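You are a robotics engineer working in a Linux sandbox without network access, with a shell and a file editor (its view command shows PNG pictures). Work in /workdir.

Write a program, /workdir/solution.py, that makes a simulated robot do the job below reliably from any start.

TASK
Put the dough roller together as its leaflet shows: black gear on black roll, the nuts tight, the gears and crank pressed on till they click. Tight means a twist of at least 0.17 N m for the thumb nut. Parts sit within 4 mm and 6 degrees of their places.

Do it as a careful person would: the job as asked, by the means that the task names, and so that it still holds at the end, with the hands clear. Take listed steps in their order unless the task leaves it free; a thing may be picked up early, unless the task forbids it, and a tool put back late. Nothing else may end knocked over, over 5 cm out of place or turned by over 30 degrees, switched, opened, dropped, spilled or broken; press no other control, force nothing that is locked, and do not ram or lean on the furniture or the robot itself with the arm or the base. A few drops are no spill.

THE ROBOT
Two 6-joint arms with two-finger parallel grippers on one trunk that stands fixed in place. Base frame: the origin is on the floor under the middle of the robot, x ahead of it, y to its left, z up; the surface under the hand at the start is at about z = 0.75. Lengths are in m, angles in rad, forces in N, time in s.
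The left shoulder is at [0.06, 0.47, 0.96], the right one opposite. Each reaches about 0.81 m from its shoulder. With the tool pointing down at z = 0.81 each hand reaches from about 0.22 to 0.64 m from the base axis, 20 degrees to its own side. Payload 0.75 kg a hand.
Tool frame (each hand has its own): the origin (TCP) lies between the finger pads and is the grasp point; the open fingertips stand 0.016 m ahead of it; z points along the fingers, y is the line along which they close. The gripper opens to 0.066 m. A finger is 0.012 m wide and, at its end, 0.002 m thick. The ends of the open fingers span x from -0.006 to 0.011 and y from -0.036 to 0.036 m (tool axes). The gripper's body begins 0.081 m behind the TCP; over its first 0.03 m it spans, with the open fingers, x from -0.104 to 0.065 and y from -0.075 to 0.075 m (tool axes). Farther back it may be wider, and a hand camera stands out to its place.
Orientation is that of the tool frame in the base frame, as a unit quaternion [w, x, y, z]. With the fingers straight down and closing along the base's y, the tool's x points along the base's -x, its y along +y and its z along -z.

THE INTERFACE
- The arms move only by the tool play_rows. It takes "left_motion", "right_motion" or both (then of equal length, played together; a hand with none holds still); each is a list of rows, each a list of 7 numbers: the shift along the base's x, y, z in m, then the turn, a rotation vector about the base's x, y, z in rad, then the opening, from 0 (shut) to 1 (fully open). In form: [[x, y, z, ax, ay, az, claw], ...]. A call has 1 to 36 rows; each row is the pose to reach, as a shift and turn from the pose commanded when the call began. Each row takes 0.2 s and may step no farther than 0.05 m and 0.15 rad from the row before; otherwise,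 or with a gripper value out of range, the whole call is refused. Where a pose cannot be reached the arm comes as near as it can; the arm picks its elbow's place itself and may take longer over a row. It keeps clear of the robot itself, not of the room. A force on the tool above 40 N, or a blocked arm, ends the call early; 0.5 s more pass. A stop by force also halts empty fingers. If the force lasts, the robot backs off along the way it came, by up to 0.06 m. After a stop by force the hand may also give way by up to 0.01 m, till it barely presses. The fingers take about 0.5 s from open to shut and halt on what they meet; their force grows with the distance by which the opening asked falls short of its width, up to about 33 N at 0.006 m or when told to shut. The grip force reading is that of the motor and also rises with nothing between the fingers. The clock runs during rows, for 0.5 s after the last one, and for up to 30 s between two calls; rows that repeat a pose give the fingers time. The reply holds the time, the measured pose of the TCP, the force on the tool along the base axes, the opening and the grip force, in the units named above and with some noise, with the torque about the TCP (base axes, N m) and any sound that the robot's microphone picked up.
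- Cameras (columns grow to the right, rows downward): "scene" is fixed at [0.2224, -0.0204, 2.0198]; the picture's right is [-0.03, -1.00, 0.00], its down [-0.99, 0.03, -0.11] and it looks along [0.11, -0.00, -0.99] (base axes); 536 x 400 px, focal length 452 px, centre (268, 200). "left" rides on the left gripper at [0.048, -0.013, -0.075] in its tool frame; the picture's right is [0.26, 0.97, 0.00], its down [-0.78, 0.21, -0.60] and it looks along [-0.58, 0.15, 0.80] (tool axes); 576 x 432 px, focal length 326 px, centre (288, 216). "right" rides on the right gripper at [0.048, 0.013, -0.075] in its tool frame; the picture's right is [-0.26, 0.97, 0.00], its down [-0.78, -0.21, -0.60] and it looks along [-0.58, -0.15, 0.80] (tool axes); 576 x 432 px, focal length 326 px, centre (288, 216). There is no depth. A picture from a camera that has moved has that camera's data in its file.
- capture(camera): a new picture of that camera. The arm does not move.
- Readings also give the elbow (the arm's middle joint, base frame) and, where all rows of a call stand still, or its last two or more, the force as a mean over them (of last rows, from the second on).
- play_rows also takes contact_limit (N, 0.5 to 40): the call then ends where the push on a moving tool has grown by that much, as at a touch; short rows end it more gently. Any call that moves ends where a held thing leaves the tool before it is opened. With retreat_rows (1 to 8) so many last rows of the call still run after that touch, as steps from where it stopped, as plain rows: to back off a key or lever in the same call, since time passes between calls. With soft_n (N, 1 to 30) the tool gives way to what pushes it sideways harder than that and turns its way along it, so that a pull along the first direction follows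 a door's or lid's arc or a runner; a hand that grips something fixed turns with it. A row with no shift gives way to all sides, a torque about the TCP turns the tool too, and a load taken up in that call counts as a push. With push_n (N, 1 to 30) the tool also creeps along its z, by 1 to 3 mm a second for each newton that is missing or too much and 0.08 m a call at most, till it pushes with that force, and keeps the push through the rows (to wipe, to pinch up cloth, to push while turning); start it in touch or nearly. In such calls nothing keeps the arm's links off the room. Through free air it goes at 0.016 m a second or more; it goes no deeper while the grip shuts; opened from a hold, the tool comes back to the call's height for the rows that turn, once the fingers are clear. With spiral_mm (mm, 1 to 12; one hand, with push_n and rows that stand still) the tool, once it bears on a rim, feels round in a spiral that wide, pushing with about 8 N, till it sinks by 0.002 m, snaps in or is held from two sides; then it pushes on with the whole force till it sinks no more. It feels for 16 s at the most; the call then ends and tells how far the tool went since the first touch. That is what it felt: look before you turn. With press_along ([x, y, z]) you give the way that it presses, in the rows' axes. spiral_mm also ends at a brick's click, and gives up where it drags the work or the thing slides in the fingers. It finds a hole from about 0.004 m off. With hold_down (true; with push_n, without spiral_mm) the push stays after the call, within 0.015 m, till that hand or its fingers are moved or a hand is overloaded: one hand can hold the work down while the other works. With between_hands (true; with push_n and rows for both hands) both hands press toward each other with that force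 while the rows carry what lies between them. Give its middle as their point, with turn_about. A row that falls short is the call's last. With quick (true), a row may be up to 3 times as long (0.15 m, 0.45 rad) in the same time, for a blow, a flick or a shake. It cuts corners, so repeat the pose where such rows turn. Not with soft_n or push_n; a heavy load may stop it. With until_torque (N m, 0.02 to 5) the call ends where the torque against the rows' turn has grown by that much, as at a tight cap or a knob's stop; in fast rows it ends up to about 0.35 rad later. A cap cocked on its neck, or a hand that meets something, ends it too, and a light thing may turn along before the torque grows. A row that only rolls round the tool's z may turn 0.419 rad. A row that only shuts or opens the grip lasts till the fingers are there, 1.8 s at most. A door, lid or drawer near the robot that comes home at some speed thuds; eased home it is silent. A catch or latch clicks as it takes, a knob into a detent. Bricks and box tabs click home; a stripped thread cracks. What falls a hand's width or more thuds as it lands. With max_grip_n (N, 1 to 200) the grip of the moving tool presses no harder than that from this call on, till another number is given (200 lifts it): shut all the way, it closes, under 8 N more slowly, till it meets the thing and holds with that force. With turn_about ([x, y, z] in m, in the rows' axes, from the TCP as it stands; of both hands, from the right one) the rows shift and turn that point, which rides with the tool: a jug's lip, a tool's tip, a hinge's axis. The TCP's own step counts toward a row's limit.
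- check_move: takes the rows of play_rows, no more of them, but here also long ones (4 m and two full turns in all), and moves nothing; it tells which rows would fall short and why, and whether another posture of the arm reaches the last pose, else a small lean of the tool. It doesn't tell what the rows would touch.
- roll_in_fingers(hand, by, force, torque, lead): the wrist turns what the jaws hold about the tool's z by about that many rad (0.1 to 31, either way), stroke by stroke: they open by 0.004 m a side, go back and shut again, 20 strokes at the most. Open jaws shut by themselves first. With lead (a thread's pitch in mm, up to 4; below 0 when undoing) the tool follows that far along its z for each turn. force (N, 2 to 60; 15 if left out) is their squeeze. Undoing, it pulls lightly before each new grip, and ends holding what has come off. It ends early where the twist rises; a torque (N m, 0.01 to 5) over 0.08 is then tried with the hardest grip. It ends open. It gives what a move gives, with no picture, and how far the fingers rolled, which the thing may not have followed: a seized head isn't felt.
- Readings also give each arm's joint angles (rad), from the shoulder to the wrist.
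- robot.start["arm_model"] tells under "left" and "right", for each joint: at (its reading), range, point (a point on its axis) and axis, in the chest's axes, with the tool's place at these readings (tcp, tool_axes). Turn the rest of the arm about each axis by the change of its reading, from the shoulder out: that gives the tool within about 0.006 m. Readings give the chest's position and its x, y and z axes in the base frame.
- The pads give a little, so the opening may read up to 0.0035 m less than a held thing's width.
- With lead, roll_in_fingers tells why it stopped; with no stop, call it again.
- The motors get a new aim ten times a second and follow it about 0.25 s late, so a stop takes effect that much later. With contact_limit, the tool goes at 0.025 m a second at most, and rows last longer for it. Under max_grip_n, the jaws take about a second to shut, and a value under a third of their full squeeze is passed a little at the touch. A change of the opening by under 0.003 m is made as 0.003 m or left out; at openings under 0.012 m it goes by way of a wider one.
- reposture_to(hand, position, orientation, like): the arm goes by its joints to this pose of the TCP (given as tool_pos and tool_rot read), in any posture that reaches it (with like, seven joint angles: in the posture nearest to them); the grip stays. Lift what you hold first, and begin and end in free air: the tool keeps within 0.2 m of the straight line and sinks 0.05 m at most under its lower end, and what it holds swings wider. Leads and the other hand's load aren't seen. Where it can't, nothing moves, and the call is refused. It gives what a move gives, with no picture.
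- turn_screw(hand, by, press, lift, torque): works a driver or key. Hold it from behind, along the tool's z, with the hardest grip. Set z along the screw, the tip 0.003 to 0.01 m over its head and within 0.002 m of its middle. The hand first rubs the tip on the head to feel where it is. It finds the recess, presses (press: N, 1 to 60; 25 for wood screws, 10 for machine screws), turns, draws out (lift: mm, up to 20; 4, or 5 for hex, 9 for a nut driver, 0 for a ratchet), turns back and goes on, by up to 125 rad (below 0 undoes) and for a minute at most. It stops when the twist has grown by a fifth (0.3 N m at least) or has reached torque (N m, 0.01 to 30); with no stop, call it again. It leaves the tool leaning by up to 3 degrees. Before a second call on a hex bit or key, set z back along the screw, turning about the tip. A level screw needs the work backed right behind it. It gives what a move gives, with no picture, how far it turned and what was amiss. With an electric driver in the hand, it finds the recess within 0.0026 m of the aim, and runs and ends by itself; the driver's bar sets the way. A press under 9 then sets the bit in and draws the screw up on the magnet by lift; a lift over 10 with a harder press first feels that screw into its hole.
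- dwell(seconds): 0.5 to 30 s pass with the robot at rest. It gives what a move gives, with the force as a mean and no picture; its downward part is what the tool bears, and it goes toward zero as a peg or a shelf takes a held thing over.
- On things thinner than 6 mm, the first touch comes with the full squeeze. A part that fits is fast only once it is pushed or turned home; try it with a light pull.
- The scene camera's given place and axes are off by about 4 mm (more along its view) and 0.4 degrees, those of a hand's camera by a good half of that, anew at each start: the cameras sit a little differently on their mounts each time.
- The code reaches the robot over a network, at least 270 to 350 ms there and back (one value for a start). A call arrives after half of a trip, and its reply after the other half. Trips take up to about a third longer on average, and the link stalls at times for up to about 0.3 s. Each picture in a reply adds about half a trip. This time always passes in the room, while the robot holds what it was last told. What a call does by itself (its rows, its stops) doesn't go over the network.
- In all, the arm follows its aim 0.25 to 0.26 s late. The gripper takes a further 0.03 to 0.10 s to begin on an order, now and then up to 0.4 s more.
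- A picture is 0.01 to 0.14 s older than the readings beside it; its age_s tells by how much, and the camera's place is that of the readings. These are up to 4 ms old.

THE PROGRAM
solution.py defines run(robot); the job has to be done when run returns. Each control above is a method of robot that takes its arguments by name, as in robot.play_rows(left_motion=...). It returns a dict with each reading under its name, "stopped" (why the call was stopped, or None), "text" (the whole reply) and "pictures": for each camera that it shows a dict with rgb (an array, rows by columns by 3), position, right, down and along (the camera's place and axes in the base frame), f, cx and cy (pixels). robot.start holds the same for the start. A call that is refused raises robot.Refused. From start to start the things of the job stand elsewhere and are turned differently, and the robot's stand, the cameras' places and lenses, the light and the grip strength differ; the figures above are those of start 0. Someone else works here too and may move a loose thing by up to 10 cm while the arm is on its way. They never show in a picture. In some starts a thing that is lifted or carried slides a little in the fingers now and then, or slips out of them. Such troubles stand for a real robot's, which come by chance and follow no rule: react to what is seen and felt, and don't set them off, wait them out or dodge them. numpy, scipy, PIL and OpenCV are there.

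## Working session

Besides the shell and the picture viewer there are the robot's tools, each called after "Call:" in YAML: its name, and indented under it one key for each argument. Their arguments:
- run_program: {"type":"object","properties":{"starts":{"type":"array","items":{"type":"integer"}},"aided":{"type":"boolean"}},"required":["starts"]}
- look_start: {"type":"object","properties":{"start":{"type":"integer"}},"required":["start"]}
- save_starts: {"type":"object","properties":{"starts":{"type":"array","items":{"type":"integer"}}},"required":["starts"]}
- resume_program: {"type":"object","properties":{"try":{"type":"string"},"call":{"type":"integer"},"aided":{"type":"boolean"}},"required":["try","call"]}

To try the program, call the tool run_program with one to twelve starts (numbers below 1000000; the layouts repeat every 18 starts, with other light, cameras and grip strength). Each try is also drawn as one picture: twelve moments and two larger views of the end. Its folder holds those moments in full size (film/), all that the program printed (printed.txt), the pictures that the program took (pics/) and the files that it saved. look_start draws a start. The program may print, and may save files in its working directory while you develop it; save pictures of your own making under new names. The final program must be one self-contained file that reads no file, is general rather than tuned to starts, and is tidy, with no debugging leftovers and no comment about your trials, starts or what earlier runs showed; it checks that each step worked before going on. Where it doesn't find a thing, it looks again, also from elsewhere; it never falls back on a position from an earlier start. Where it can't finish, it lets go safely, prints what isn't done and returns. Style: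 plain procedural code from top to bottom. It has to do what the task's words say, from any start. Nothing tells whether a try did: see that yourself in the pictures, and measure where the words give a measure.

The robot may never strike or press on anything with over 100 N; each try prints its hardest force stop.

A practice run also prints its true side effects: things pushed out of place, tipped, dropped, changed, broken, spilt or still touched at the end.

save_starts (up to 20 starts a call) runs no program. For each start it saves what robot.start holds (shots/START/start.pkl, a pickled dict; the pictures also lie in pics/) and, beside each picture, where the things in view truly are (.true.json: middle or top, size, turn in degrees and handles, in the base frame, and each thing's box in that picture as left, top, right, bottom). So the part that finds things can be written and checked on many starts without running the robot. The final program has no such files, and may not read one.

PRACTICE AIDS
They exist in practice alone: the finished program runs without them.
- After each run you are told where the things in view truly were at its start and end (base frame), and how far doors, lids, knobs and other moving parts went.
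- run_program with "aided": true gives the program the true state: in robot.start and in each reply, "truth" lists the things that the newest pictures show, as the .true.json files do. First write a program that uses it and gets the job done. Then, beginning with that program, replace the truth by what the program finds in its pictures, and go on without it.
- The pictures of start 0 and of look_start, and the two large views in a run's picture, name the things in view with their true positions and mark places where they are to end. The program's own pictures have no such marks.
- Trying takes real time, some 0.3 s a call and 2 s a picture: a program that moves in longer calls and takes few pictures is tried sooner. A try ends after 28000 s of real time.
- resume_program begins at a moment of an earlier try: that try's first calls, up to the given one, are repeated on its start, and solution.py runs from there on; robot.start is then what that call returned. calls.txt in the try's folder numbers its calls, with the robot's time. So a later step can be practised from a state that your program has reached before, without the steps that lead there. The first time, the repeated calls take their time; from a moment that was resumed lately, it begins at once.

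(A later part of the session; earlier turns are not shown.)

Call:
run_program:
  starts: [30,31,32,35,25,27,28,18,24,19,20,22]
  aided: true

```text
start 30: the program ran to its end; ended at 2642 s after 1149 calls; force stops 3, the hardest at 40 N; side effects: none; picture: runs/025_start30/film.png
truly, at the start (base frame, m): roller frame middle [0.548, 0.035, 0.807], turned -85.0 degrees; flour catcher middle [0.631, -0.186, 0.767], turned -58.0 degrees; finger guard middle [0.73, 0.306, 0.752], turned 88.0 degrees; feed chute middle [0.706, 0.173, 0.769], turned 60.0 degrees; bearing block middle [0.4, -0.057, 0.763], turned 22.0 degrees; clamp bar middle [0.41, -0.244, 0.768], turned -166.0 degrees; bearing block middle [0.442, -0.522, 0.767], turned -153.0 degrees; clamp bar middle [0.483, -0.345, 0.768], turned -90.0 degrees; drive roll middle [0.411, 0.321, 0.779], turned 178.0 degrees; idler roll middle [0.473, 0.333, 0.779], turned 178.0 degrees; gear cover middle [0.801, -0.404, 0.806], turned 131.0 degrees; thumb nut middle [0.604, -0.577, 0.758], turned -108.0 degrees; thumb nut middle [0.443, -0.435, 0.766], turned -88.0 degrees; thumb nut middle [0.621, -0.494, 0.766], turned -18.0 degrees; thumb nut middle [0.682, -0.392, 0.766], turned -180.0 degrees; white roll gear middle [0.554, -0.405, 0.775], turned 180.0 degrees
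truly, at the end (base frame, m): roller frame middle [0.408, 0.014, 0.807], turned -87.0 degrees; flour catcher middle [0.408, 0.012, 0.771], turned -87.0 degrees; finger guard middle [0.73, 0.306, 0.752], turned 88.0 degrees; feed chute middle [0.705, 0.173, 0.769], turned 60.0 degrees; bearing block middle [0.405, 0.085, 0.829], turned 92.0 degrees; clamp bar middle [0.41, -0.244, 0.768], turned -166.0 degrees; bearing block middle [0.412, -0.056, 0.829], turned 93.0 degrees; clamp bar middle [0.483, -0.345, 0.768], turned -90.0 degrees; drive roll middle [0.409, 0.321, 0.779], turned 178.0 degrees; idler roll middle [0.835, -0.03, 0.765], turned -9.0 degrees; gear cover middle [0.801, -0.404, 0.806], turned 131.0 degrees; thumb nut middle [0.604, -0.577, 0.758], turned -108.0 degrees; thumb nut middle [0.443, -0.435, 0.766], turned -88.0 degrees; thumb nut middle [0.621, -0.494, 0.766], turned -18.0 degrees; thumb nut middle [0.682, -0.392, 0.766], turned -180.0 degrees; white roll gear middle [0.554, -0.405, 0.775], turned -172.0 degrees
not done ['idler roll', 'drive roll', 'bar', 'bar', 'nut', 'nut', 'nut', 'nut', 'black gear', 'white gear', 'cover', 'crank', 'guard', 'chute'] 2642

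start 31: the program ran to its end; ended at 1135 s after 382 calls; force stops 0; side effects: none; picture: runs/025_start31/film.png
truly, at the start (base frame, m): roller frame middle [0.557, 0.042, 0.807], turned -86.0 degrees; flour catcher middle [0.534, -0.192, 0.767], turned -38.0 degrees; finger guard middle [0.514, 0.41, 0.772], turned 88.0 degrees; feed chute middle [0.747, 0.424, 0.769], turned -40.0 degrees; bearing block middle [0.41, -0.09, 0.763], turned -46.0 degrees; clamp bar middle [0.734, -0.198, 0.766], turned 138.0 degrees; bearing block middle [0.746, -0.338, 0.766], turned 49.0 degrees; clamp bar middle [0.475, -0.35, 0.768], turned -90.0 degrees; drive roll middle [0.408, 0.338, 0.779], turned -179.0 degrees; idler roll middle [0.469, 0.353, 0.779], turned -179.0 degrees; gear cover middle [0.689, -0.452, 0.814], turned 104.0 degrees; thumb nut middle [0.476, -0.58, 0.758], turned 62.0 degrees; thumb nut middle [0.483, -0.529, 0.758], turned 164.0 degrees; thumb nut middle [0.412, -0.565, 0.758], turned 56.0 degrees; thumb nut middle [0.672, -0.543, 0.758], turned 90.0 degrees; white roll gear middle [0.545, -0.41, 0.775], turned 180.0 degrees
truly, at the end (base frame, m): roller frame middle [0.418, 0.005, 0.807], turned -89.0 degrees; flour catcher middle [0.42, 0.008, 0.771], turned -89.0 degrees; finger guard middle [0.514, 0.41, 0.772], turned 88.0 degrees; feed chute middle [0.747, 0.424, 0.769], turned -40.0 degrees; bearing block middle [0.419, -0.064, 0.829], turned -90.0 degrees; clamp bar middle [0.734, -0.198, 0.766], turned 138.0 degrees; bearing block middle [0.766, -0.392, 0.763], turned 25.0 degrees; clamp bar middle [0.475, -0.35, 0.768], turned -90.0 degrees; drive roll middle [0.408, 0.338, 0.779], turned -179.0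 degrees; idler roll middle [0.469, 0.353, 0.779], turned -179.0 degrees; gear cover middle [0.689, -0.452, 0.814], turned 104.0 degrees; thumb nut middle [0.476, -0.58, 0.758], turned 62.0 degrees; thumb nut middle [0.483, -0.529, 0.758], turned 164.0 degrees; thumb nut middle [0.412, -0.565, 0.758], turned 56.0 degrees; thumb nut middle [0.672, -0.543, 0.758], turned 90.0 degrees; white roll gear middle [0.549, -0.409, 0.775], turned -169.0 degrees
not done ['block', 'idler roll', 'drive roll', 'bar', 'bar', 'nut', 'nut', 'nut', 'nut', 'black gear', 'white gear', 'cover', 'crank', 'guard', 'chute'] 1135

start 32: the program ran to its end; ended at 2672 s after 1276 calls; force stops 0; side effects: none; picture: runs/025_start32/film.png
truly, at the start (base frame, m): roller frame middle [0.455, -0.066, 0.807], turned -95.0 degrees; flour catcher middle [0.476, -0.332, 0.767], turned -179.0 degrees; finger guard middle [0.561, 0.342, 0.756], turned 5.0 degrees; feed chute middle [0.649, 0.297, 0.775], turned -6.0 degrees; bearing block middle [0.663, -0.288, 0.763], turned 50.0 degrees; clamp bar middle [0.512, -0.231, 0.76], turned 86.0 degrees; bearing block middle [0.302, -0.158, 0.763], turned -132.0 degrees; clamp bar middle [0.375, -0.45, 0.768], turned -90.0 degrees; drive roll middle [0.322, 0.236, 0.779], turned -178.0 degrees; idler roll middle [0.384, 0.252, 0.779], turned -178.0 degrees; gear cover middle [0.398, -0.682, 0.806], turned 112.0 degrees; thumb nut middle [0.266, -0.555, 0.758], turned -65.0 degrees; thumb nut middle [0.276, -0.436, 0.76], turned -170.0 degrees; thumb nut middle [0.522, -0.67, 0.758], turned 167.0 degrees; thumb nut middle [0.343, -0.581, 0.766], turned -116.0 degrees; white roll gear middle [0.445, -0.51, 0.775], turned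 180.0 degrees
truly, at the end (base frame, m): roller frame middle [0.389, -0.113, 0.807], turned -90.0 degrees; flour catcher middle [0.388, -0.112, 0.771], turned -89.0 degrees; finger guard middle [0.355, -0.112, 0.837], turned -90.0 degrees; feed chute middle [0.438, -0.113, 0.853], turned -90.0 degrees; bearing block middle [0.388, -0.182, 0.829], turned -90.0 degrees; clamp bar middle [0.389, -0.182, 0.852], turned 90.0 degrees; bearing block middle [0.388, -0.042, 0.829], turned -90.0 degrees; clamp bar middle [0.39, -0.042, 0.852], turned -90.0 degrees; drive roll middle [0.372, -0.136, 0.834], turned 0.0 degrees; idler roll middle [0.404, -0.123, 0.834], turned 0.0 degrees; gear cover middle [0.389, -0.211, 0.818], turned -90.0 degrees; thumb nut middle [0.344, -0.183, 0.858], turned -95.0 degrees; thumb nut middle [0.433, -0.043, 0.858], turned -62.0 degrees; thumb nut middle [0.345, -0.043, 0.858], turned 31.0 degrees; thumb nut middle [0.432, -0.183, 0.858], turned -73.0 degrees; black roll gear middle [0.404, -0.209, 0.834], turned 0.0 degrees
not done [] 2671

start 35: the program ran to its end; ended at 4021 s after 1795 calls; force stops 0; side effects: none; picture: runs/025_start35/film.png
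truly, at the start (base frame, m): roller frame middle [0.524, -0.055, 0.807], turned -90.0 degrees; flour catcher middle [0.676, -0.305, 0.766], turned 88.0 degrees; finger guard middle [0.356, -0.012, 0.752], turned 98.0 degrees; feed chute middle [0.618, -0.085, 0.771], turned 95.0 degrees; bearing block middle [0.474, -0.359, 0.771], turned 85.0 degrees; clamp bar middle [0.391, -0.58, 0.768], turned 125.0 degrees; bearing block middle [0.357, -0.161, 0.763], turned 138.0 degrees; clamp bar middle [0.425, -0.45, 0.768], turned -90.0 degrees; drive roll middle [0.387, 0.231, 0.779], turned -179.0 degrees; idler roll middle [0.448, 0.246, 0.779], turned -179.0 degrees; gear cover middle [0.732, -0.51, 0.766], turned -78.0 degrees; thumb nut middle [0.455, -0.284, 0.766], turned -45.0 degrees; thumb nut middle [0.543, -0.58, 0.766], turned -97.0 degrees; thumb nut middle [0.308, -0.391, 0.758], turned -51.0 degrees; thumb nut middle [0.467, -0.65, 0.758], turned 12.0 degrees; white roll gear middle [0.495, -0.51, 0.775], turned 180.0 degrees
truly, at the end (base frame, m): roller frame middle [0.394, -0.033, 0.807], turned -86.0 degrees; flour catcher middle [0.392, -0.033, 0.771], turned 95.0 degrees; finger guard middle [0.36, -0.035, 0.837], turned -86.0 degrees; feed chute middle [0.442, -0.029, 0.853], turned -86.0 degrees; bearing block middle [0.389, 0.037, 0.829], turned -86.0 degrees; clamp bar middle [0.389, 0.038, 0.852], turned -86.0 degrees; bearing block middle [0.398, -0.102, 0.829], turned -86.0 degrees; clamp bar middle [0.399, -0.102, 0.852], turned 94.0 degrees; drive roll middle [0.38, -0.057, 0.834], turned 4.0 degrees; idler roll middle [0.41, -0.044, 0.834], turned -176.0 degrees; gear cover middle [0.401, -0.131, 0.818], turned -86.0 degrees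; thumb nut middle [0.355, -0.106, 0.858], turned -48.0 degrees; thumb nut middle [0.442, -0.1, 0.858], turned 62.0 degrees; thumb nut middle [0.432, 0.04, 0.858], turned 71.0 degrees; thumb nut middle [0.345, 0.034, 0.858], turned -73.0 degrees; white roll gear middle [0.384, -0.129, 0.834], turned -176.0 degrees
not done [] 4021

start 25: the program ran to its end; ended at 2896 s after 1363 calls; force stops 0; side effects: none; picture: runs/025_start25/film.png
truly, at the start (base frame, m): roller frame middle [0.464, 0.044, 0.807], turned -96.0 degrees; flour catcher middle [0.57, -0.196, 0.767], turned -178.0 degrees; finger guard middle [0.705, 0.325, 0.752], turned -100.0 degrees; feed chute middle [0.633, 0.162, 0.765], turned 124.0 degrees; bearing block middle [0.29, -0.178, 0.771], turned -128.0 degrees; clamp bar middle [0.425, -0.53, 0.764], turned -120.0 degrees; bearing block middle [0.724, -0.286, 0.763], turned 4.0 degrees; clamp bar middle [0.375, -0.35, 0.768], turned -90.0 degrees; drive roll middle [0.315, 0.334, 0.779], turned -178.0 degrees; idler roll middle [0.376, 0.35, 0.779], turned -178.0 degrees; gear cover middle [0.44, -0.181, 0.814], turned -10.0 degrees; thumb nut middle [0.431, -0.286, 0.766], turned 91.0 degrees; thumb nut middle [0.564, -0.446, 0.766], turned -22.0 degrees; thumb nut middle [0.534, -0.599, 0.758], turned 148.0 degrees; thumb nut middle [0.368, -0.282, 0.766], turned -73.0 degrees; white roll gear middle [0.445, -0.41, 0.775], turned -180.0 degrees
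truly, at the end (base frame, m): roller frame middle [0.401, 0.007, 0.807], turned -93.0 degrees; flour catcher middle [0.402, 0.005, 0.771], turned 87.0 degrees; finger guard middle [0.368, 0.007, 0.837], turned -93.0 degrees; feed chute middle [0.459, 0.001, 0.832], turned -93.0 degrees; bearing block middle [0.397, -0.063, 0.829], turned 87.0 degrees; clamp bar middle [0.405, 0.077, 0.852], turned 87.0 degrees; bearing block middle [0.404, 0.077, 0.829], turned 87.0 degrees; clamp bar middle [0.398, -0.064, 0.852], turned -92.0 degrees; drive roll middle [0.384, -0.016, 0.834], turned -3.0 degrees; idler roll middle [0.415, -0.004, 0.834], turned -3.0 degrees; gear cover middle [0.396, -0.092, 0.818], turned -93.0 degrees; thumb nut middle [0.361, 0.079, 0.858], turned -87.0 degrees; thumb nut middle [0.442, -0.066, 0.858], turned -34.0 degrees; thumb nut middle [0.449, 0.074, 0.858], turned -102.0 degrees; thumb nut middle [0.354, -0.061, 0.858], turned -161.0 degrees; hand crank middle [0.38, -0.134, 0.808], turned -3.0 degrees
not done [] 2896

start 27: the program ran to its end; ended at 3249 s after 1482 calls; force stops 0; side effects: none; picture: runs/025_start27/film.png
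truly, at the start (base frame, m): roller frame middle [0.504, -0.018, 0.807], turned -95.0 degrees; flour catcher middle [0.681, -0.084, 0.759], turned 106.0 degrees; finger guard middle [0.671, 0.073, 0.752], turned 37.0 degrees; feed chute middle [0.691, 0.279, 0.769], turned -121.0 degrees; bearing block middle [0.366, -0.484, 0.771], turned -37.0 degrees; clamp bar middle [0.371, -0.324, 0.768], turned -4.0 degrees; bearing block middle [0.36, -0.144, 0.763], turned 147.0 degrees; clamp bar middle [0.425, -0.4, 0.768], turned -90.0 degrees; drive roll middle [0.387, 0.31, 0.779], turned 172.0 degrees; idler roll middle [0.45, 0.316, 0.779], turned 172.0 degrees; gear cover middle [0.571, -0.525, 0.814], turned -163.0 degrees; thumb nut middle [0.475, -0.294, 0.766], turned -80.0 degrees; thumb nut middle [0.757, -0.427, 0.758], turned 11.0 degrees; thumb nut middle [0.419, -0.334, 0.766], turned 20.0 degrees; thumb nut middle [0.674, -0.378, 0.761], turned -29.0 degrees; white roll gear middle [0.495, -0.46, 0.775], turned 180.0 degrees
truly, at the end (base frame, m): roller frame middle [0.404, 0.0, 0.807], turned -89.0 degrees; flour catcher middle [0.405, 0.0, 0.771], turned 91.0 degrees; finger guard middle [0.546, 0.096, 0.764], turned 25.0 degrees; feed chute middle [0.453, 0.001, 0.853], turned -89.0 degrees; bearing block middle [0.402, 0.07, 0.829], turned -89.0 degrees; clamp bar middle [0.406, -0.069, 0.852], turned -89.0 degrees; bearing block middle [0.405, -0.069, 0.829], turned -89.0 degrees; clamp bar middle [0.403, 0.071, 0.852], turned -89.0 degrees; drive roll middle [0.388, -0.024, 0.834], turned 1.0 degrees; idler roll middle [0.42, -0.009, 0.834], turned 1.0 degrees; gear cover middle [0.405, -0.098, 0.818], turned -90.0 degrees; thumb nut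 middle [0.361, -0.071, 0.858], turned -142.0 degrees; thumb nut middle [0.359, 0.069, 0.858], turned 88.0 degrees; thumb nut middle [0.449, -0.069, 0.858], turned 82.0 degrees; thumb nut middle [0.447, 0.071, 0.858], turned -21.0 degrees; hand crank middle [0.392, -0.142, 0.808], turned 1.0 degrees
not done ['guard'] 3249

start 28: the program ran to its end; ended at 3053 s after 1381 calls; force stops 0; side effects: none; picture: runs/025_start28/film.png
truly, at the start (base frame, m): roller frame middle [0.522, -0.027, 0.807], turned -92.0 degrees; flour catcher middle [0.365, -0.05, 0.759], turned 162.0 degrees; finger guard middle [0.517, 0.392, 0.756], turned 30.0 degrees; feed chute middle [0.665, 0.236, 0.782], turned 65.0 degrees; clamp bar middle [0.425, -0.35, 0.768], turned -90.0 degrees; bearing block middle [0.714, -0.163, 0.763], turned 28.0 degrees; clamp bar middle [0.425, -0.4, 0.768], turned -90.0 degrees; drive roll middle [0.379, 0.259, 0.779], turned -174.0 degrees; idler roll middle [0.439, 0.28, 0.779], turned -174.0 degrees; gear cover middle [0.509, -0.267, 0.814], turned 147.0 degrees; thumb nut middle [0.322, -0.162, 0.758], turned 21.0 degrees; thumb nut middle [0.4, -0.615, 0.758], turned -109.0 degrees; thumb nut middle [0.6, -0.593, 0.758], turned 52.0 degrees; thumb nut middle [0.684, -0.436, 0.762], turned 83.0 degrees; white roll gear middle [0.495, -0.46, 0.775], turned 180.0 degrees; black roll gear middle [0.495, -0.52, 0.775], turned 180.0 degrees
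truly, at the end (base frame, m): roller frame middle [0.402, -0.008, 0.807], turned -90.0 degrees; flour catcher middle [0.405, -0.006, 0.771], turned 90.0 degrees; finger guard middle [0.369, -0.009, 0.838], turned -89.0 degrees; feed chute middle [0.451, -0.009, 0.853], turned -90.0 degrees; bearing block middle [0.403, -0.078, 0.829], turned 90.0 degrees; clamp bar middle [0.403, 0.062, 0.852], turned 90.0 degrees; bearing block middle [0.401, 0.062, 0.829], turned -89.0 degrees; clamp bar middle [0.403, -0.077, 0.852], turned 91.0 degrees; drive roll middle [0.386, -0.032, 0.834], turned 1.0 degrees; idler roll middle [0.417, -0.018, 0.834], turned 1.0 degrees; gear cover middle [0.403, -0.106, 0.818], turned -90.0 degrees; thumb nut middle [0.359, -0.078, 0.858], turned 108.0 degrees; thumb nut middle [0.358, 0.062, 0.858], turned 42.0 degrees; thumb nut middle [0.447, -0.078, 0.858], turned -50.0 degrees; thumb nut middle [0.446, 0.062, 0.858], turned 147.0 degrees; white roll gear middle [0.387, -0.104, 0.834], turned 1.0 degrees
not done [] 3053

start 18: the program ran to its end; ended at 4687 s after 1956 calls; force stops 0; side effects: none; picture: runs/025_start18/film.png
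truly, at the start (base frame, m): roller frame middle [0.452, 0.04, 0.807], turned -89.0 degrees; flour catcher middle [0.514, -0.195, 0.767], turned 61.0 degrees; finger guard middle [0.631, 0.026, 0.752], turned 146.0 degrees; feed chute middle [0.594, 0.238, 0.778], turned 112.0 degrees; bearing block middle [0.306, 0.051, 0.763], turned 67.0 degrees; clamp bar middle [0.325, -0.482, 0.768], turned 82.0 degrees; bearing block middle [0.375, -0.245, 0.771], turned -90.0 degrees; clamp bar middle [0.375, -0.35, 0.768], turned -90.0 degrees; drive roll middle [0.327, 0.353, 0.779], turned 175.0 degrees; idler roll middle [0.39, 0.361, 0.779], turned 175.0 degrees; gear cover middle [0.592, -0.579, 0.766], turned -127.0 degrees; thumb nut middle [0.664, -0.347, 0.758], turned -6.0 degrees; thumb nut middle [0.303, -0.224, 0.766], turned -46.0 degrees; thumb nut middle [0.307, -0.123, 0.758], turned 148.0 degrees; thumb nut middle [0.587, -0.4, 0.766], turned 174.0 degrees; white roll gear middle [0.445, -0.41, 0.775], turned -180.0 degrees
truly, at the end (base frame, m): roller frame middle [0.404, 0.01, 0.807], turned -92.0 degrees; flour catcher middle [0.406, 0.01, 0.771], turned -93.0 degrees; finger guard middle [0.371, 0.012, 0.837], turned -92.0 degrees; feed chute middle [0.453, 0.008, 0.853], turned -92.0 degrees; bearing block middle [0.406, 0.081, 0.829], turned 88.0 degrees; clamp bar middle [0.408, 0.081, 0.852], turned -92.0 degrees; bearing block middle [0.402, -0.059, 0.829], turned -92.0 degrees; clamp bar middle [0.402, -0.059, 0.852], turned 88.0 degrees; drive roll middle [0.387, -0.013, 0.834], turned -2.0 degrees; idler roll middle [0.419, 0.0, 0.834], turned -2.0 degrees; gear cover middle [0.4, -0.088, 0.818], turned -92.0 degrees; thumb nut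 middle [0.451, 0.079, 0.858], turned -32.0 degrees; thumb nut middle [0.445, -0.061, 0.858], turned -102.0 degrees; thumb nut middle [0.357, -0.058, 0.858], turned 77.0 degrees; thumb nut middle [0.363, 0.082, 0.858], turned 127.0 degrees; white roll gear middle [0.385, -0.084, 0.834], turned -2.0 degrees
not done [] 4687

start 24: the program ran to its end; ended at 2880 s after 1371 calls; force stops 0; side effects: none; picture: runs/025_start24/film.png
truly, at the start (base frame, m): roller frame middle [0.51, 0.052, 0.807], turned -89.0 degrees; flour catcher middle [0.564, -0.214, 0.767], turned -11.0 degrees; finger guard middle [0.508, 0.416, 0.772], turned 155.0 degrees; feed chute middle [0.724, 0.278, 0.765], turned -178.0 degrees; bearing block middle [0.359, -0.096, 0.763], turned 68.0 degrees; clamp bar middle [0.6, -0.577, 0.76], turned -48.0 degrees; bearing block middle [0.342, -0.26, 0.771], turned 123.0 degrees; clamp bar middle [0.425, -0.35, 0.768], turned -90.0 degrees; drive roll middle [0.377, 0.331, 0.779], turned -176.0 degrees; idler roll middle [0.438, 0.349, 0.779], turned -176.0 degrees; gear cover middle [0.569, -0.453, 0.814], turned -5.0 degrees; thumb nut middle [0.53, -0.337, 0.766], turned -137.0 degrees; thumb nut middle [0.379, -0.575, 0.758], turned 39.0 degrees; thumb nut middle [0.409, -0.162, 0.766], turned 140.0 degrees; thumb nut middle [0.358, -0.42, 0.766], turned -98.0 degrees; white roll gear middle [0.495, -0.41, 0.775], turned -180.0 degrees
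truly, at the end (base frame, m): roller frame middle [0.404, 0.013, 0.807], turned -91.0 degrees; flour catcher middle [0.403, 0.012, 0.771], turned -91.0 degrees; finger guard middle [0.37, 0.013, 0.838], turned -91.0 degrees; feed chute middle [0.452, 0.012, 0.853], turned -91.0 degrees; bearing block middle [0.404, 0.083, 0.829], turned 89.0 degrees; clamp bar middle [0.405, 0.083, 0.852], turned 89.0 degrees; bearing block middle [0.403, -0.057, 0.829], turned -91.0 degrees; clamp bar middle [0.403, -0.057, 0.852], turned -91.0 degrees; drive roll middle [0.388, -0.011, 0.834], turned 0.0 degrees; idler roll middle [0.419, 0.002, 0.834], turned 0.0 degrees; gear cover middle [0.403, -0.085, 0.818], turned -91.0 degrees; thumb nut middle [0.447, -0.058, 0.858], turned 45.0 degrees; thumb nut middle [0.449, 0.082, 0.858], turned -159.0 degrees; thumb nut middle [0.359, -0.057, 0.858], turned -12.0 degrees; thumb nut middle [0.361, 0.083, 0.858], turned -179.0 degrees; hand crank middle [0.388, -0.129, 0.808], turned 0.0 degrees
not done [] 2880

start 19: the program ran to its end; ended at 3367 s after 1516 calls; force stops 0; side effects: none; picture: runs/025_start19/film.png
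truly, at the start (base frame, m): roller frame middle [0.577, 0.015, 0.807], turned -84.0 degrees; flour catcher middle [0.722, -0.203, 0.766], turned 77.0 degrees; finger guard middle [0.572, 0.438, 0.756], turned 15.0 degrees; feed chute middle [0.663, 0.42, 0.785], turned 119.0 degrees; bearing block middle [0.76, -0.348, 0.763], turned 41.0 degrees; clamp bar middle [0.644, -0.514, 0.766], turned -117.0 degrees; bearing block middle [0.544, -0.229, 0.771], turned -164.0 degrees; clamp bar middle [0.475, -0.35, 0.768], turned -90.0 degrees; drive roll middle [0.42, 0.324, 0.779], turned -177.0 degrees; idler roll middle [0.481, 0.341, 0.779], turned -177.0 degrees; gear cover middle [0.554, -0.582, 0.806], turned 93.0 degrees; thumb nut middle [0.439, -0.049, 0.758], turned 56.0 degrees; thumb nut middle [0.63, -0.401, 0.766], turned 94.0 degrees; thumb nut middle [0.388, -0.322, 0.766], turned 41.0 degrees; thumb nut middle [0.453, -0.387, 0.766], turned -83.0 degrees; white roll gear middle [0.545, -0.41, 0.775], turned 180.0 degrees
truly, at the end (base frame, m): roller frame middle [0.413, -0.003, 0.807], turned -89.0 degrees; flour catcher middle [0.413, -0.005, 0.771], turned 91.0 degrees; finger guard middle [0.38, -0.004, 0.837], turned -89.0 degrees; feed chute middle [0.462, -0.003, 0.853], turned -89.0 degrees; bearing block middle [0.412, 0.068, 0.829], turned 91.0 degrees; clamp bar middle [0.413, 0.068, 0.852], turned -89.0 degrees; bearing block middle [0.414, -0.072, 0.829], turned 91.0 degrees; clamp bar middle [0.415, -0.072, 0.852], turned -89.0 degrees; drive roll middle [0.397, -0.027, 0.834], turned 1.0 degrees; idler roll middle [0.428, -0.013, 0.834], turned 1.0 degrees; gear cover middle [0.415, -0.101, 0.818], turned -89.0 degrees; thumb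 nut middle [0.37, -0.073, 0.858], turned 78.0 degrees; thumb nut middle [0.458, -0.072, 0.858], turned -1.0 degrees; thumb nut middle [0.368, 0.067, 0.858], turned 155.0 degrees; thumb nut middle [0.456, 0.068, 0.858], turned -167.0 degrees; white roll gear middle [0.399, -0.098, 0.834], turned 1.0 degrees
not done [] 3367

start 20: the program ran to its end; ended at 3737 s after 1650 calls; force stops 0; side effects: none; picture: runs/025_start20/film.png
truly, at the start (base frame, m): roller frame middle [0.462, 0.05, 0.807], turned -88.0 degrees; flour catcher middle [0.623, -0.127, 0.764], turned -14.0 degrees; finger guard middle [0.671, 0.253, 0.752], turned -99.0 degrees; feed chute middle [0.563, 0.331, 0.803], turned -87.0 degrees; bearing block middle [0.303, -0.22, 0.771], turned -153.0 degrees; clamp bar middle [0.399, -0.25, 0.768], turned -73.0 degrees; bearing block middle [0.304, -0.066, 0.763], turned -55.0 degrees; clamp bar middle [0.373, -0.356, 0.768], turned -90.0 degrees; drive roll middle [0.315, 0.316, 0.779], turned -176.0 degrees; idler roll middle [0.376, 0.334, 0.779], turned -176.0 degrees; gear cover middle [0.293, -0.457, 0.814], turned 155.0 degrees; thumb nut middle [0.466, -0.372, 0.766], turned 117.0 degrees; thumb nut middle [0.403, -0.546, 0.758], turned -1.0 degrees; thumb nut middle [0.663, -0.441, 0.758], turned -162.0 degrees; thumb nut middle [0.407, -0.133, 0.758], turned -23.0 degrees; white roll gear middle [0.444, -0.415, 0.775], turned -180.0 degrees
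truly, at the end (base frame, m): roller frame middle [0.399, 0.011, 0.807], turned -92.0 degrees; flour catcher middle [0.401, 0.012, 0.771], turned -92.0 degrees; finger guard middle [0.366, 0.011, 0.837], turned -92.0 degrees; feed chute middle [0.448, 0.009, 0.853], turned -92.0 degrees; bearing block middle [0.401, 0.081, 0.829], turned -91.0 degrees; clamp bar middle [0.398, -0.059, 0.852], turned 88.0 degrees; bearing block middle [0.397, -0.058, 0.829], turned 88.0 degrees; clamp bar middle [0.402, 0.082, 0.852], turned 88.0 degrees; drive roll middle [0.382, -0.012, 0.834], turned -1.0 degrees; idler roll middle [0.414, 0.001, 0.834], turned -1.0 degrees; gear cover middle [0.396, -0.087, 0.818], turned -92.0 degrees; thumb nut middle [0.357, 0.082, 0.858], turned 65.0 degrees; thumb nut middle [0.441, -0.06, 0.858], turned 12.0 degrees; thumb nut middle [0.445, 0.08, 0.858], turned -108.0 degrees; thumb nut middle [0.353, -0.057, 0.858], turned -42.0 degrees; white roll gear middle [0.558, -0.427, 0.77], turned -160.0 degrees
not done ['white gear'] 3737

start 22: the program ran to its end; ended at 3273 s after 1485 calls; force stops 0; side effects: none; picture: runs/025_start22/film.png
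truly, at the start (base frame, m): roller frame middle [0.467, -0.006, 0.807], turned -85.0 degrees; flour catcher middle [0.518, -0.23, 0.767], turned -166.0 degrees; finger guard middle [0.31, -0.059, 0.752], turned 117.0 degrees; feed chute middle [0.607, 0.282, 0.774], turned 127.0 degrees; bearing block middle [0.35, -0.205, 0.77], turned -16.0 degrees; clamp bar middle [0.309, -0.516, 0.768], turned -108.0 degrees; bearing block middle [0.734, -0.387, 0.763], turned 29.0 degrees; clamp bar middle [0.375, -0.4, 0.768], turned -90.0 degrees; drive roll middle [0.303, 0.274, 0.779], turned -180.0 degrees; idler roll middle [0.365, 0.289, 0.779], turned -180.0 degrees; gear cover middle [0.685, -0.594, 0.806], turned -176.0 degrees; thumb nut middle [0.516, -0.458, 0.766], turned -58.0 degrees; thumb nut middle [0.393, -0.609, 0.758], turned 147.0 degrees; thumb nut middle [0.293, -0.257, 0.766], turned -89.0 degrees; thumb nut middle [0.28, -0.645, 0.758], turned -167.0 degrees; white roll gear middle [0.445, -0.46, 0.775], turned 180.0 degrees
truly, at the end (base frame, m): roller frame middle [0.405, -0.002, 0.807], turned -91.0 degrees; flour catcher middle [0.407, -0.003, 0.771], turned 90.0 degrees; finger guard middle [0.371, -0.001, 0.838], turned -91.0 degrees; feed chute middle [0.453, -0.004, 0.853], turned -91.0 degrees; bearing block middle [0.404, -0.072, 0.829], turned -91.0 degrees; clamp bar middle [0.406, 0.068, 0.852], turned 89.0 degrees; bearing block middle [0.405, 0.068, 0.829], turned 89.0 degrees; clamp bar middle [0.405, -0.071, 0.852], turned 89.0 degrees; drive roll middle [0.388, -0.026, 0.834], turned -1.0 degrees; idler roll middle [0.42, -0.013, 0.834], turned -1.0 degrees; gear cover middle [0.404, -0.101, 0.818], turned -91.0 degrees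; thumb nut middle [0.36, -0.072, 0.858], turned -148.0 degrees; thumb nut middle [0.448, -0.073, 0.858], turned 68.0 degrees; thumb nut middle [0.362, 0.068, 0.858], turned 162.0 degrees; thumb nut middle [0.449, 0.067, 0.858], turned -178.0 degrees; black roll gear middle [0.419, -0.099, 0.834], turned 179.0 degrees
not done [] 3273
```

```bash
cd /workdir; cat dev/tr.sh dev/tw.sh; for s in 30 31; do echo == $s; dev/tr.sh 25 $s 'PLAN|SETBACK|STEP|PUSH|GIVEN|stopped|force|search|Trace|Error' 190 | head -42; done
```

```text
#!/bin/bash
# tr.sh RUN START [pattern] [width]: compact trace
f=$(printf "/workdir/runs/%03d_start%s/trace.txt" $1 $2)
grep -E "${3:-PLAN|SETBACK|STEP|  seat|Traceback|Error|jammed}" $f | sed -E 's/ cpu[0-9]+ p[0-9]+//; s/ +/ /g; s/\[ /[/g; s/array//g; s/-0\. /0 /g' | cut -c1-${4:-170}
#!/bin/bash
# tw.sh RUN START a b [exclude regex] [width]: trace window
f=$(printf "/workdir/runs/%03d_start%s/trace.txt" $1 $2)
awk -F'[][ ]' -v a=$3 -v b=$4 '$2>=a && $2<=b' $f | sed -E 's/ [0-9]+s cpu[0-9]+ p[0-9]+//; s/ +/ /g; s/\[ /[/g; s/array//g; s/-0\. /0 /g; s/([0-9]\.[0-9])[0-9]+( |\])/\1\2/g' | grep -vE "${5:-line_up}" | cut -c1-${6:-150}
== 30
[132 359s] PLAN tray 1.2 right [-12. 60.5 12. ] [0.08 0.04 -1. ] [0.09 0. -1. ] [0. 0.]
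[197 494s] STEP tray done
[202 510s] PLAN block -0.0 left [0. 0. 18.] [0. 0 -1.] [0 0 -1.] [-70.1 0. ]
[239 583s] STEP block done
[245 601s] PLAN block 4.0 right [0. 0. 18.] [0.33 -0.54 -0.78] [0.35 -0.61 -0.71] None
[270 660s] PLAN block 0.5 right [0. 0. 18.] [-0.36 0.6 -0.71] [0.71 0.03 -0.71] [70.1 0. ]
[310 744s] STEP block done
[315 760s] PLAN idler roll 0.3 left [3. 0. 0.] [-0.11 0. -0.99] [0.26 0.01 -0.97] [0. 15.5]
[431 1017s] SETBACK out of reach
[433 1021s] play_rows stopped in row 4 (left hand): the force on the tool passed its limit at 40 N (the readings are from after the stop); the commanded pose is now the measured one stopped 
[433 1021s] not put down stopped: stopped in row 4 (left hand): the force on the tool passed its limit at 40 N (the readings are from after the stop); the commanded pose is now the measured 
[435 1024s] play_rows stopped in row 4 (left hand): the force on the tool passed its limit at 40 N (the readings are from after the stop); the commanded pose is now the measured one stopped 
[435 1024s] not put down stopped: stopped in row 4 (left hand): the force on the tool passed its limit at 40 N (the readings are from after the stop); the commanded pose is now the measured 
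[437 1028s] play_rows stopped in row 5 (left hand): the force on the tool passed its limit at 40 N (the readings are from after the stop); the commanded pose is now the measured one stopped 
[437 1028s] not put down stopped: stopped in row 5 (left hand): the force on the tool passed its limit at 40 N (the readings are from after the stop); the commanded pose is now the measured 
[450 1058s] PLAN idler roll 0.3 left [3. 0. 0.] [0.23 -0.18 -0.96] [0.01 -0.26 -0.97] [0. 15.5]
[463 1082s] play_rows stopped in row 5 (left hand): the arm was blocked; the commanded pose is now the measured one stopped in row 5 (left hand): the arm was blocked; the commanded pose is n
[463 1082s] SETBACK stopped: stopped in row 5 (left hand): the arm was blocked; the commanded pose is now the measured one
[475 1107s] PLAN idler roll 0.3 left [3. 0. 0.] [-0.01 0. -1. ] [0.26 0.01 -0.97] [0. 15.5]
[626 1438s] SETBACK out of reach
[627 1441s] play_rows stopped in row 7 (left hand): the arm was blocked; the commanded pose is now the measured one stopped in row 7 (left hand): the arm was blocked; the commanded pose is n
[627 1441s] not put down stopped: stopped in row 7 (left hand): the arm was blocked; the commanded pose is now the measured one
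[639 1464s] PLAN idler roll 0.3 left [3. 0. 0.] [-0.04 0. -1. ] [0.26 0.01 -0.97] [0. 15.5]
[832 1896s] SETBACK out of reach
[834 1903s] play_rows stopped in row 5 (left hand): the arm was blocked; the commanded pose is now the measured one stopped in row 5 (left hand): the arm was blocked; the commanded pose is n
[834 1903s] not put down stopped: stopped in row 5 (left hand): the arm was blocked; the commanded pose is now the measured one
[846 1928s] PLAN idler roll 0.3 left [3. 0. 0.] [0.04 0 -1. ] [0.26 0.01 -0.97] [0. 15.5]
[1099 2510s] SETBACK the idler roll does not go in
[1100 2515s] play_rows stopped in row 12 (left hand): the arm was blocked; the commanded pose is now the measured one left hand out of reach, approached as far as the arm can: row 11 (row 11
[1100 2515s] not put down stopped: stopped in row 12 (left hand): the arm was blocked; the commanded pose is now the measured one
[1102 2518s] play_rows stopped in row 7 (left hand): the arm was blocked; the commanded pose is now the measured one stopped in row 7 (left hand): the arm was blocked; the commanded pose is 
[1102 2518s] not put down stopped: stopped in row 7 (left hand): the arm was blocked; the commanded pose is now the measured one
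[1104 2521s] play_rows stopped in row 5 (left hand): the arm was blocked; the commanded pose is now the measured one stopped in row 5 (left hand): the arm was blocked; the commanded pose is 
[1104 2521s] not put down stopped: stopped in row 5 (left hand): the arm was blocked; the commanded pose is now the measured one
[1106 2526s] play_rows stopped in row 5 (left hand): the arm was blocked; the commanded pose is now the measured one stopped in row 5 (left hand): the arm was blocked; the commanded pose is 
[1106 2526s] not put down stopped: stopped in row 5 (left hand): the arm was blocked; the commanded pose is now the measured one
[1127 2583s] search idler roll 0.55 at [835. -7. 761.] up [-0.01 -0.06 1. ] err [0 23. -4.] tilt 90
[1132 2604s] PLAN idler roll inf
[1132 2604s] SETBACK no way to take hold of the idler roll
[1136 2613s] PLAN idler roll inf
[1136 2613s] SETBACK no way to take hold of the idler roll
[1142 2624s] PLAN idler roll inf
== 31
[157 407s] PLAN tray 1.2 right [-12. 60.5 12. ] [0. 0.09 -1. ] [0.09 0. -1. ] [0. 0.]
[229 567s] STEP tray done
[233 581s] PLAN block 0.0 right [0. 0. 18.] [0. 0 -1.] [0 0. -1.] [70.1 0. ]
[274 654s] STEP block done
[278 671s] PLAN block inf
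[278 671s] PUSH block right [-4.25 -33.52 0. 0. 0 -1.28] [0.61 -0.04 -0.79] [24.25 8.98 31.66]
[292 720s] PLAN block inf
[292 720s] PUSH block right [12.86 -25.98 0. 0. 0. 19.14] [0.48 -0.14 -0.87] [-1.75 -44.23 22.5 ]
[303 770s] PLAN block inf
[303 770s] PUSH block right [21.37 -24.36 0. 0 0. 8.01] [0.69 -0.1 -0.72] [-5.43 43.48 26. ]
[317 823s] PLAN block inf
[317 823s] PUSH block right [14.55 -0.21 0. 0. 0 -18.73] [0.66 -0.29 -0.69] [-21. 26.78 26. ]
[334 884s] PLAN block inf
[334 884s] PUSH block right [-0.05 -19.62 0. 0 0. 7.78] [0.74 -0.11 -0.67] [20.07 42.46 26. ]
[345 923s] PLAN block inf
[345 923s] PUSH block right press [-20.18 -4.79 0. 0. 0. 0. ] [0.64 -0.15 -0.75] [11.5 25.33 22.02]
[356 972s] PLAN block inf
[356 972s] SETBACK no way to take hold of the block
[360 994s] PLAN block inf
[360 994s] SETBACK no way to take hold of the block
[368 1028s] PLAN block inf
[368 1028s] SETBACK no way to take hold of the block
[372 1057s] PLAN block inf
[372 1057s] SETBACK no way to take hold of the block
[376 1082s] PLAN block inf
[376 1082s] SETBACK no way to take hold of the block
[381 1113s] PLAN block inf
[381 1113s] SETBACK no way to take hold of the block
[381 1113s] GIVEN UP block
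```

```bash
cd /workdir && dev/tw.sh 25 30 315 432 'line_up' 230 | head -60; python3 dev/sn.py 25 30 330-432,held,second 380
```

```text
[315] inspect idler roll 0.7 at [473. 330. 776.] up [-0.0 0.1 0.9] err [0. -3. -3.] tilt 90
[315] PLAN idler roll 0.3 left [3. 0. 0.] [-0.1 0. -0.9] [0.2 0.0 -0.9] [0. 15.5]
[317] sight 0.8 144 [-0.1 -0.1 0.1]
[319] sight 0.8 147 [-0.4 -0.6 0.6]
[324] at grasp [0.8 -0.2 0.6] 
[325] grip 29.3 of 30.0
[327] held 0.8 0.8 [127] 1 [0.7 0.2 -0.7 0 0.0 0.0] [1.2 0.2 -1.1 0 0.0 0.0] 29.3
[329] held 0.8 0.8 [127] 1 [0.7 0.2 -0.7 0 0.1 0.0] [1.3 0.2 -1.1 0 0.0 0.0] 29.3
[329] frame 0.5 0.4 [69] [0.7 -1.0 -0.6 -0.0 -0.1 -0.1]
[335] held 0.7 0.7 [126] 1 [0.8 0.2 -0.7 0 0.0 0.0] [1.3 0.2 -1.1 0 0.0 0.0] 29.3
[335] frame 0.5 0.5 [80] [0.5 -1.1 -0.6 -0.0 -0.1 -0.1]
[348] feel (-1.2 -1.6 19.6) (-1.3 -0.4 15.2) (-0.5 0.2 12.4) (-0.6 -0.1 7.5) (1.1 -0.2 7.8) R(0.8 -1.3 7.8) (1.3 -0.5 7.8) R(2.2 -1.6 7.7) (0.9 -1.4 7.7) R(1.1 -2.5 8.5) (1.7 -0.7 7.6)
[349] held 0.4 0.7 [129] 11 [-1.9 0.2 -1.4 0. -0.6 -0.5] [1.8 0.2 -0.9 0. -4.8 -0.2] 29.3
[349] frame 0.6 0.4 [83] [0.1 -1.2 0. -0.1 0. -0.1 ]
[349] entry idler roll 0 7.8 seen (0.6 -0.6 7.1) of 3.0
[356] held 0.7 0.7 [129] 1 [0.0 -0.0 -0.1 0 0.0 0.0] [0.1 -0.0 -0.1 0 0.0 0.0] 29.3
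[356] frame 0.7 0.7 [500 500 0] [0. 0.1 -0.0 0. 0. -0.0]
[356] second look 0.6 0.6 [163 155 0] [0.6 0.7 0. ] [-1.6 -0.1 -0.9 0. 0.4 0.0] [-1.7 -0.1 -1.2 0.0 0.5 0.0] at [426. -8. 855.] up [0.0 0.2 0.9] err [-2. 0 -2.] tilt 85
[357] held 0.7 0.7 [129] 1 [0.0 -0.0 -0.1 0 0.0 0.0] [0.1 -0.0 -0.1 0 0.0 0.0] 29.3
[357] frame 0.5 0.4 [79] [0.4 -0.9 -0.7 -0.0 -0.0 -0.2]
[367] held 0.8 0.8 [129] 1 [0.0 0 -0.0 0 0.0 0.0] [0.1 -0.0 -0.1 0 0.0 0.0] 29.3
[367] frame 0.5 0.4 [73] [0.8 -1.0 -0.6 -0.0 -0.2 -0.0]
[382] feel (-0.9 -0.1 24.4) R(-2.1 -3.3 20.5) (-0.3 -0.0 17.9) (-0.0 0.6 13.1) (-0.4 -0.3 9.6) (-0.1 0.2 7.3) (-0.1 0.2 9.0) R(0.1 -0.6 7.6) (-0.1 0.3 7.6) R(-0.8 -0.5 7.3) (-0.4 -0.2 7.2) R(-0.0 -0.1 7.2) (0.1 -0.3 7.5)
[383] held 0.4 0.7 [130] 11 [-1.8 0.0 -1.3 0.0 -0.4 -0.3] [0.2 -0.0 0.0 0.0 -4.1 -0.3 ] 29.3
[383] frame 0.5 0.4 [80] [0.6 -1.2 -0.2 -0.0 -0.2 -0.1]
[383] entry idler roll 1 8.2 seen (1.5 -0.0 7.9) of 3.0
[390] held 0.7 0.7 [133] 1 [-0.0 0.0 0.0 -0.0 0.0 0.0] [-0.0 0.0 0.0 -0.0 0.0 0.0] 29.3
[390] frame 0.7 0.7 [500 500 0] [-0.2 0.4 0.0 -0.0 -0.0 -0.0]
[390] second look 0.6 0.6 [141 222 0] [0.7 0.7 0. ] [-1.4 -0.5 -0.6 -0.0 0.0 0.4] [-1.3 -0.5 -0.4 -0.0 0.0 0.4] at [428. -10. 862.] up [0.0 0.2 0.9] err [-2. -1. -0.] tilt 85
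[391] held 0.7 0.7 [133] 1 [-0.0 0. 0.0 -0.0 0.0 0.0] [-0.1 0.0 0.0 -0.0 0.0 0.0] 29.3
[391] frame 0.5 0.4 [68] [0.7 -1.2 -0.4 -0.0 -0.1 -0.2 ]
[398] held 0.7 0.8 [133] 1 [-0.1 -0.0 -0.1 0 -0.4 0 ] [-0.1 0.0 0.1 -0.0 -0.6 0.0] 29.3
[398] frame 0.6 0.5 [81] [0.6 -1.1 -0.7 0.0 -0.1 -0.0]
[418] feel (0.1 -0.4 25.7) R(-2.6 -4.9 13.5) (-1.2 -2.0 7.6) (-0.0 -1.6 12.2) R(-0.7 -4.1 11.1) (-0.0 -1.9 7.1) (-0.1 -1.7 6.9) R(0.2 -3.6 10.8) (0.3 -1.7 6.9) (-0.7 -1.8 6.8) R(-1.0 -3.5 6.8) (0.4 -1.6 6.7)
[419] held 0.4 0.7 [133] 11 [-0.2 0.1 -0.3 0.0 -0.5 -0.3] [0.5 0.0 -0.6 -0.0 -5.6 -0.0] 29.3
[419] frame 0.5 0.5 [65] [0.8 -1.5 -0.4 -0.1 -0.1 -0.0]
[419] entry idler roll 2 7.9 seen (1.1 -1.4 7.6) of 3.0
[421] held 0.8 0.8 [121] 1 [0.1 0 -0.0 0 0. 0.0] [0.2 -0.0 -0.1 -0.0 -0.0 0.0] 29.3
[421] frame 0.6 0.5 [77] [0.7 -1.0 -0.7 0.0 -0.1 -0.0]
[431] held 0.6 0.8 [121] 11 [-1.2 -0.0 -0.2 0.0 -0.2 -0.2] [0.2 -0.0 0.0 0.0 -2.1 -0.1 ] 29.3
[431] frame 0.5 0.5 [92] [0.1 -1.5 -0.2 -0.1 0. -0.0]
[431] SETBACK out of reach
18
```

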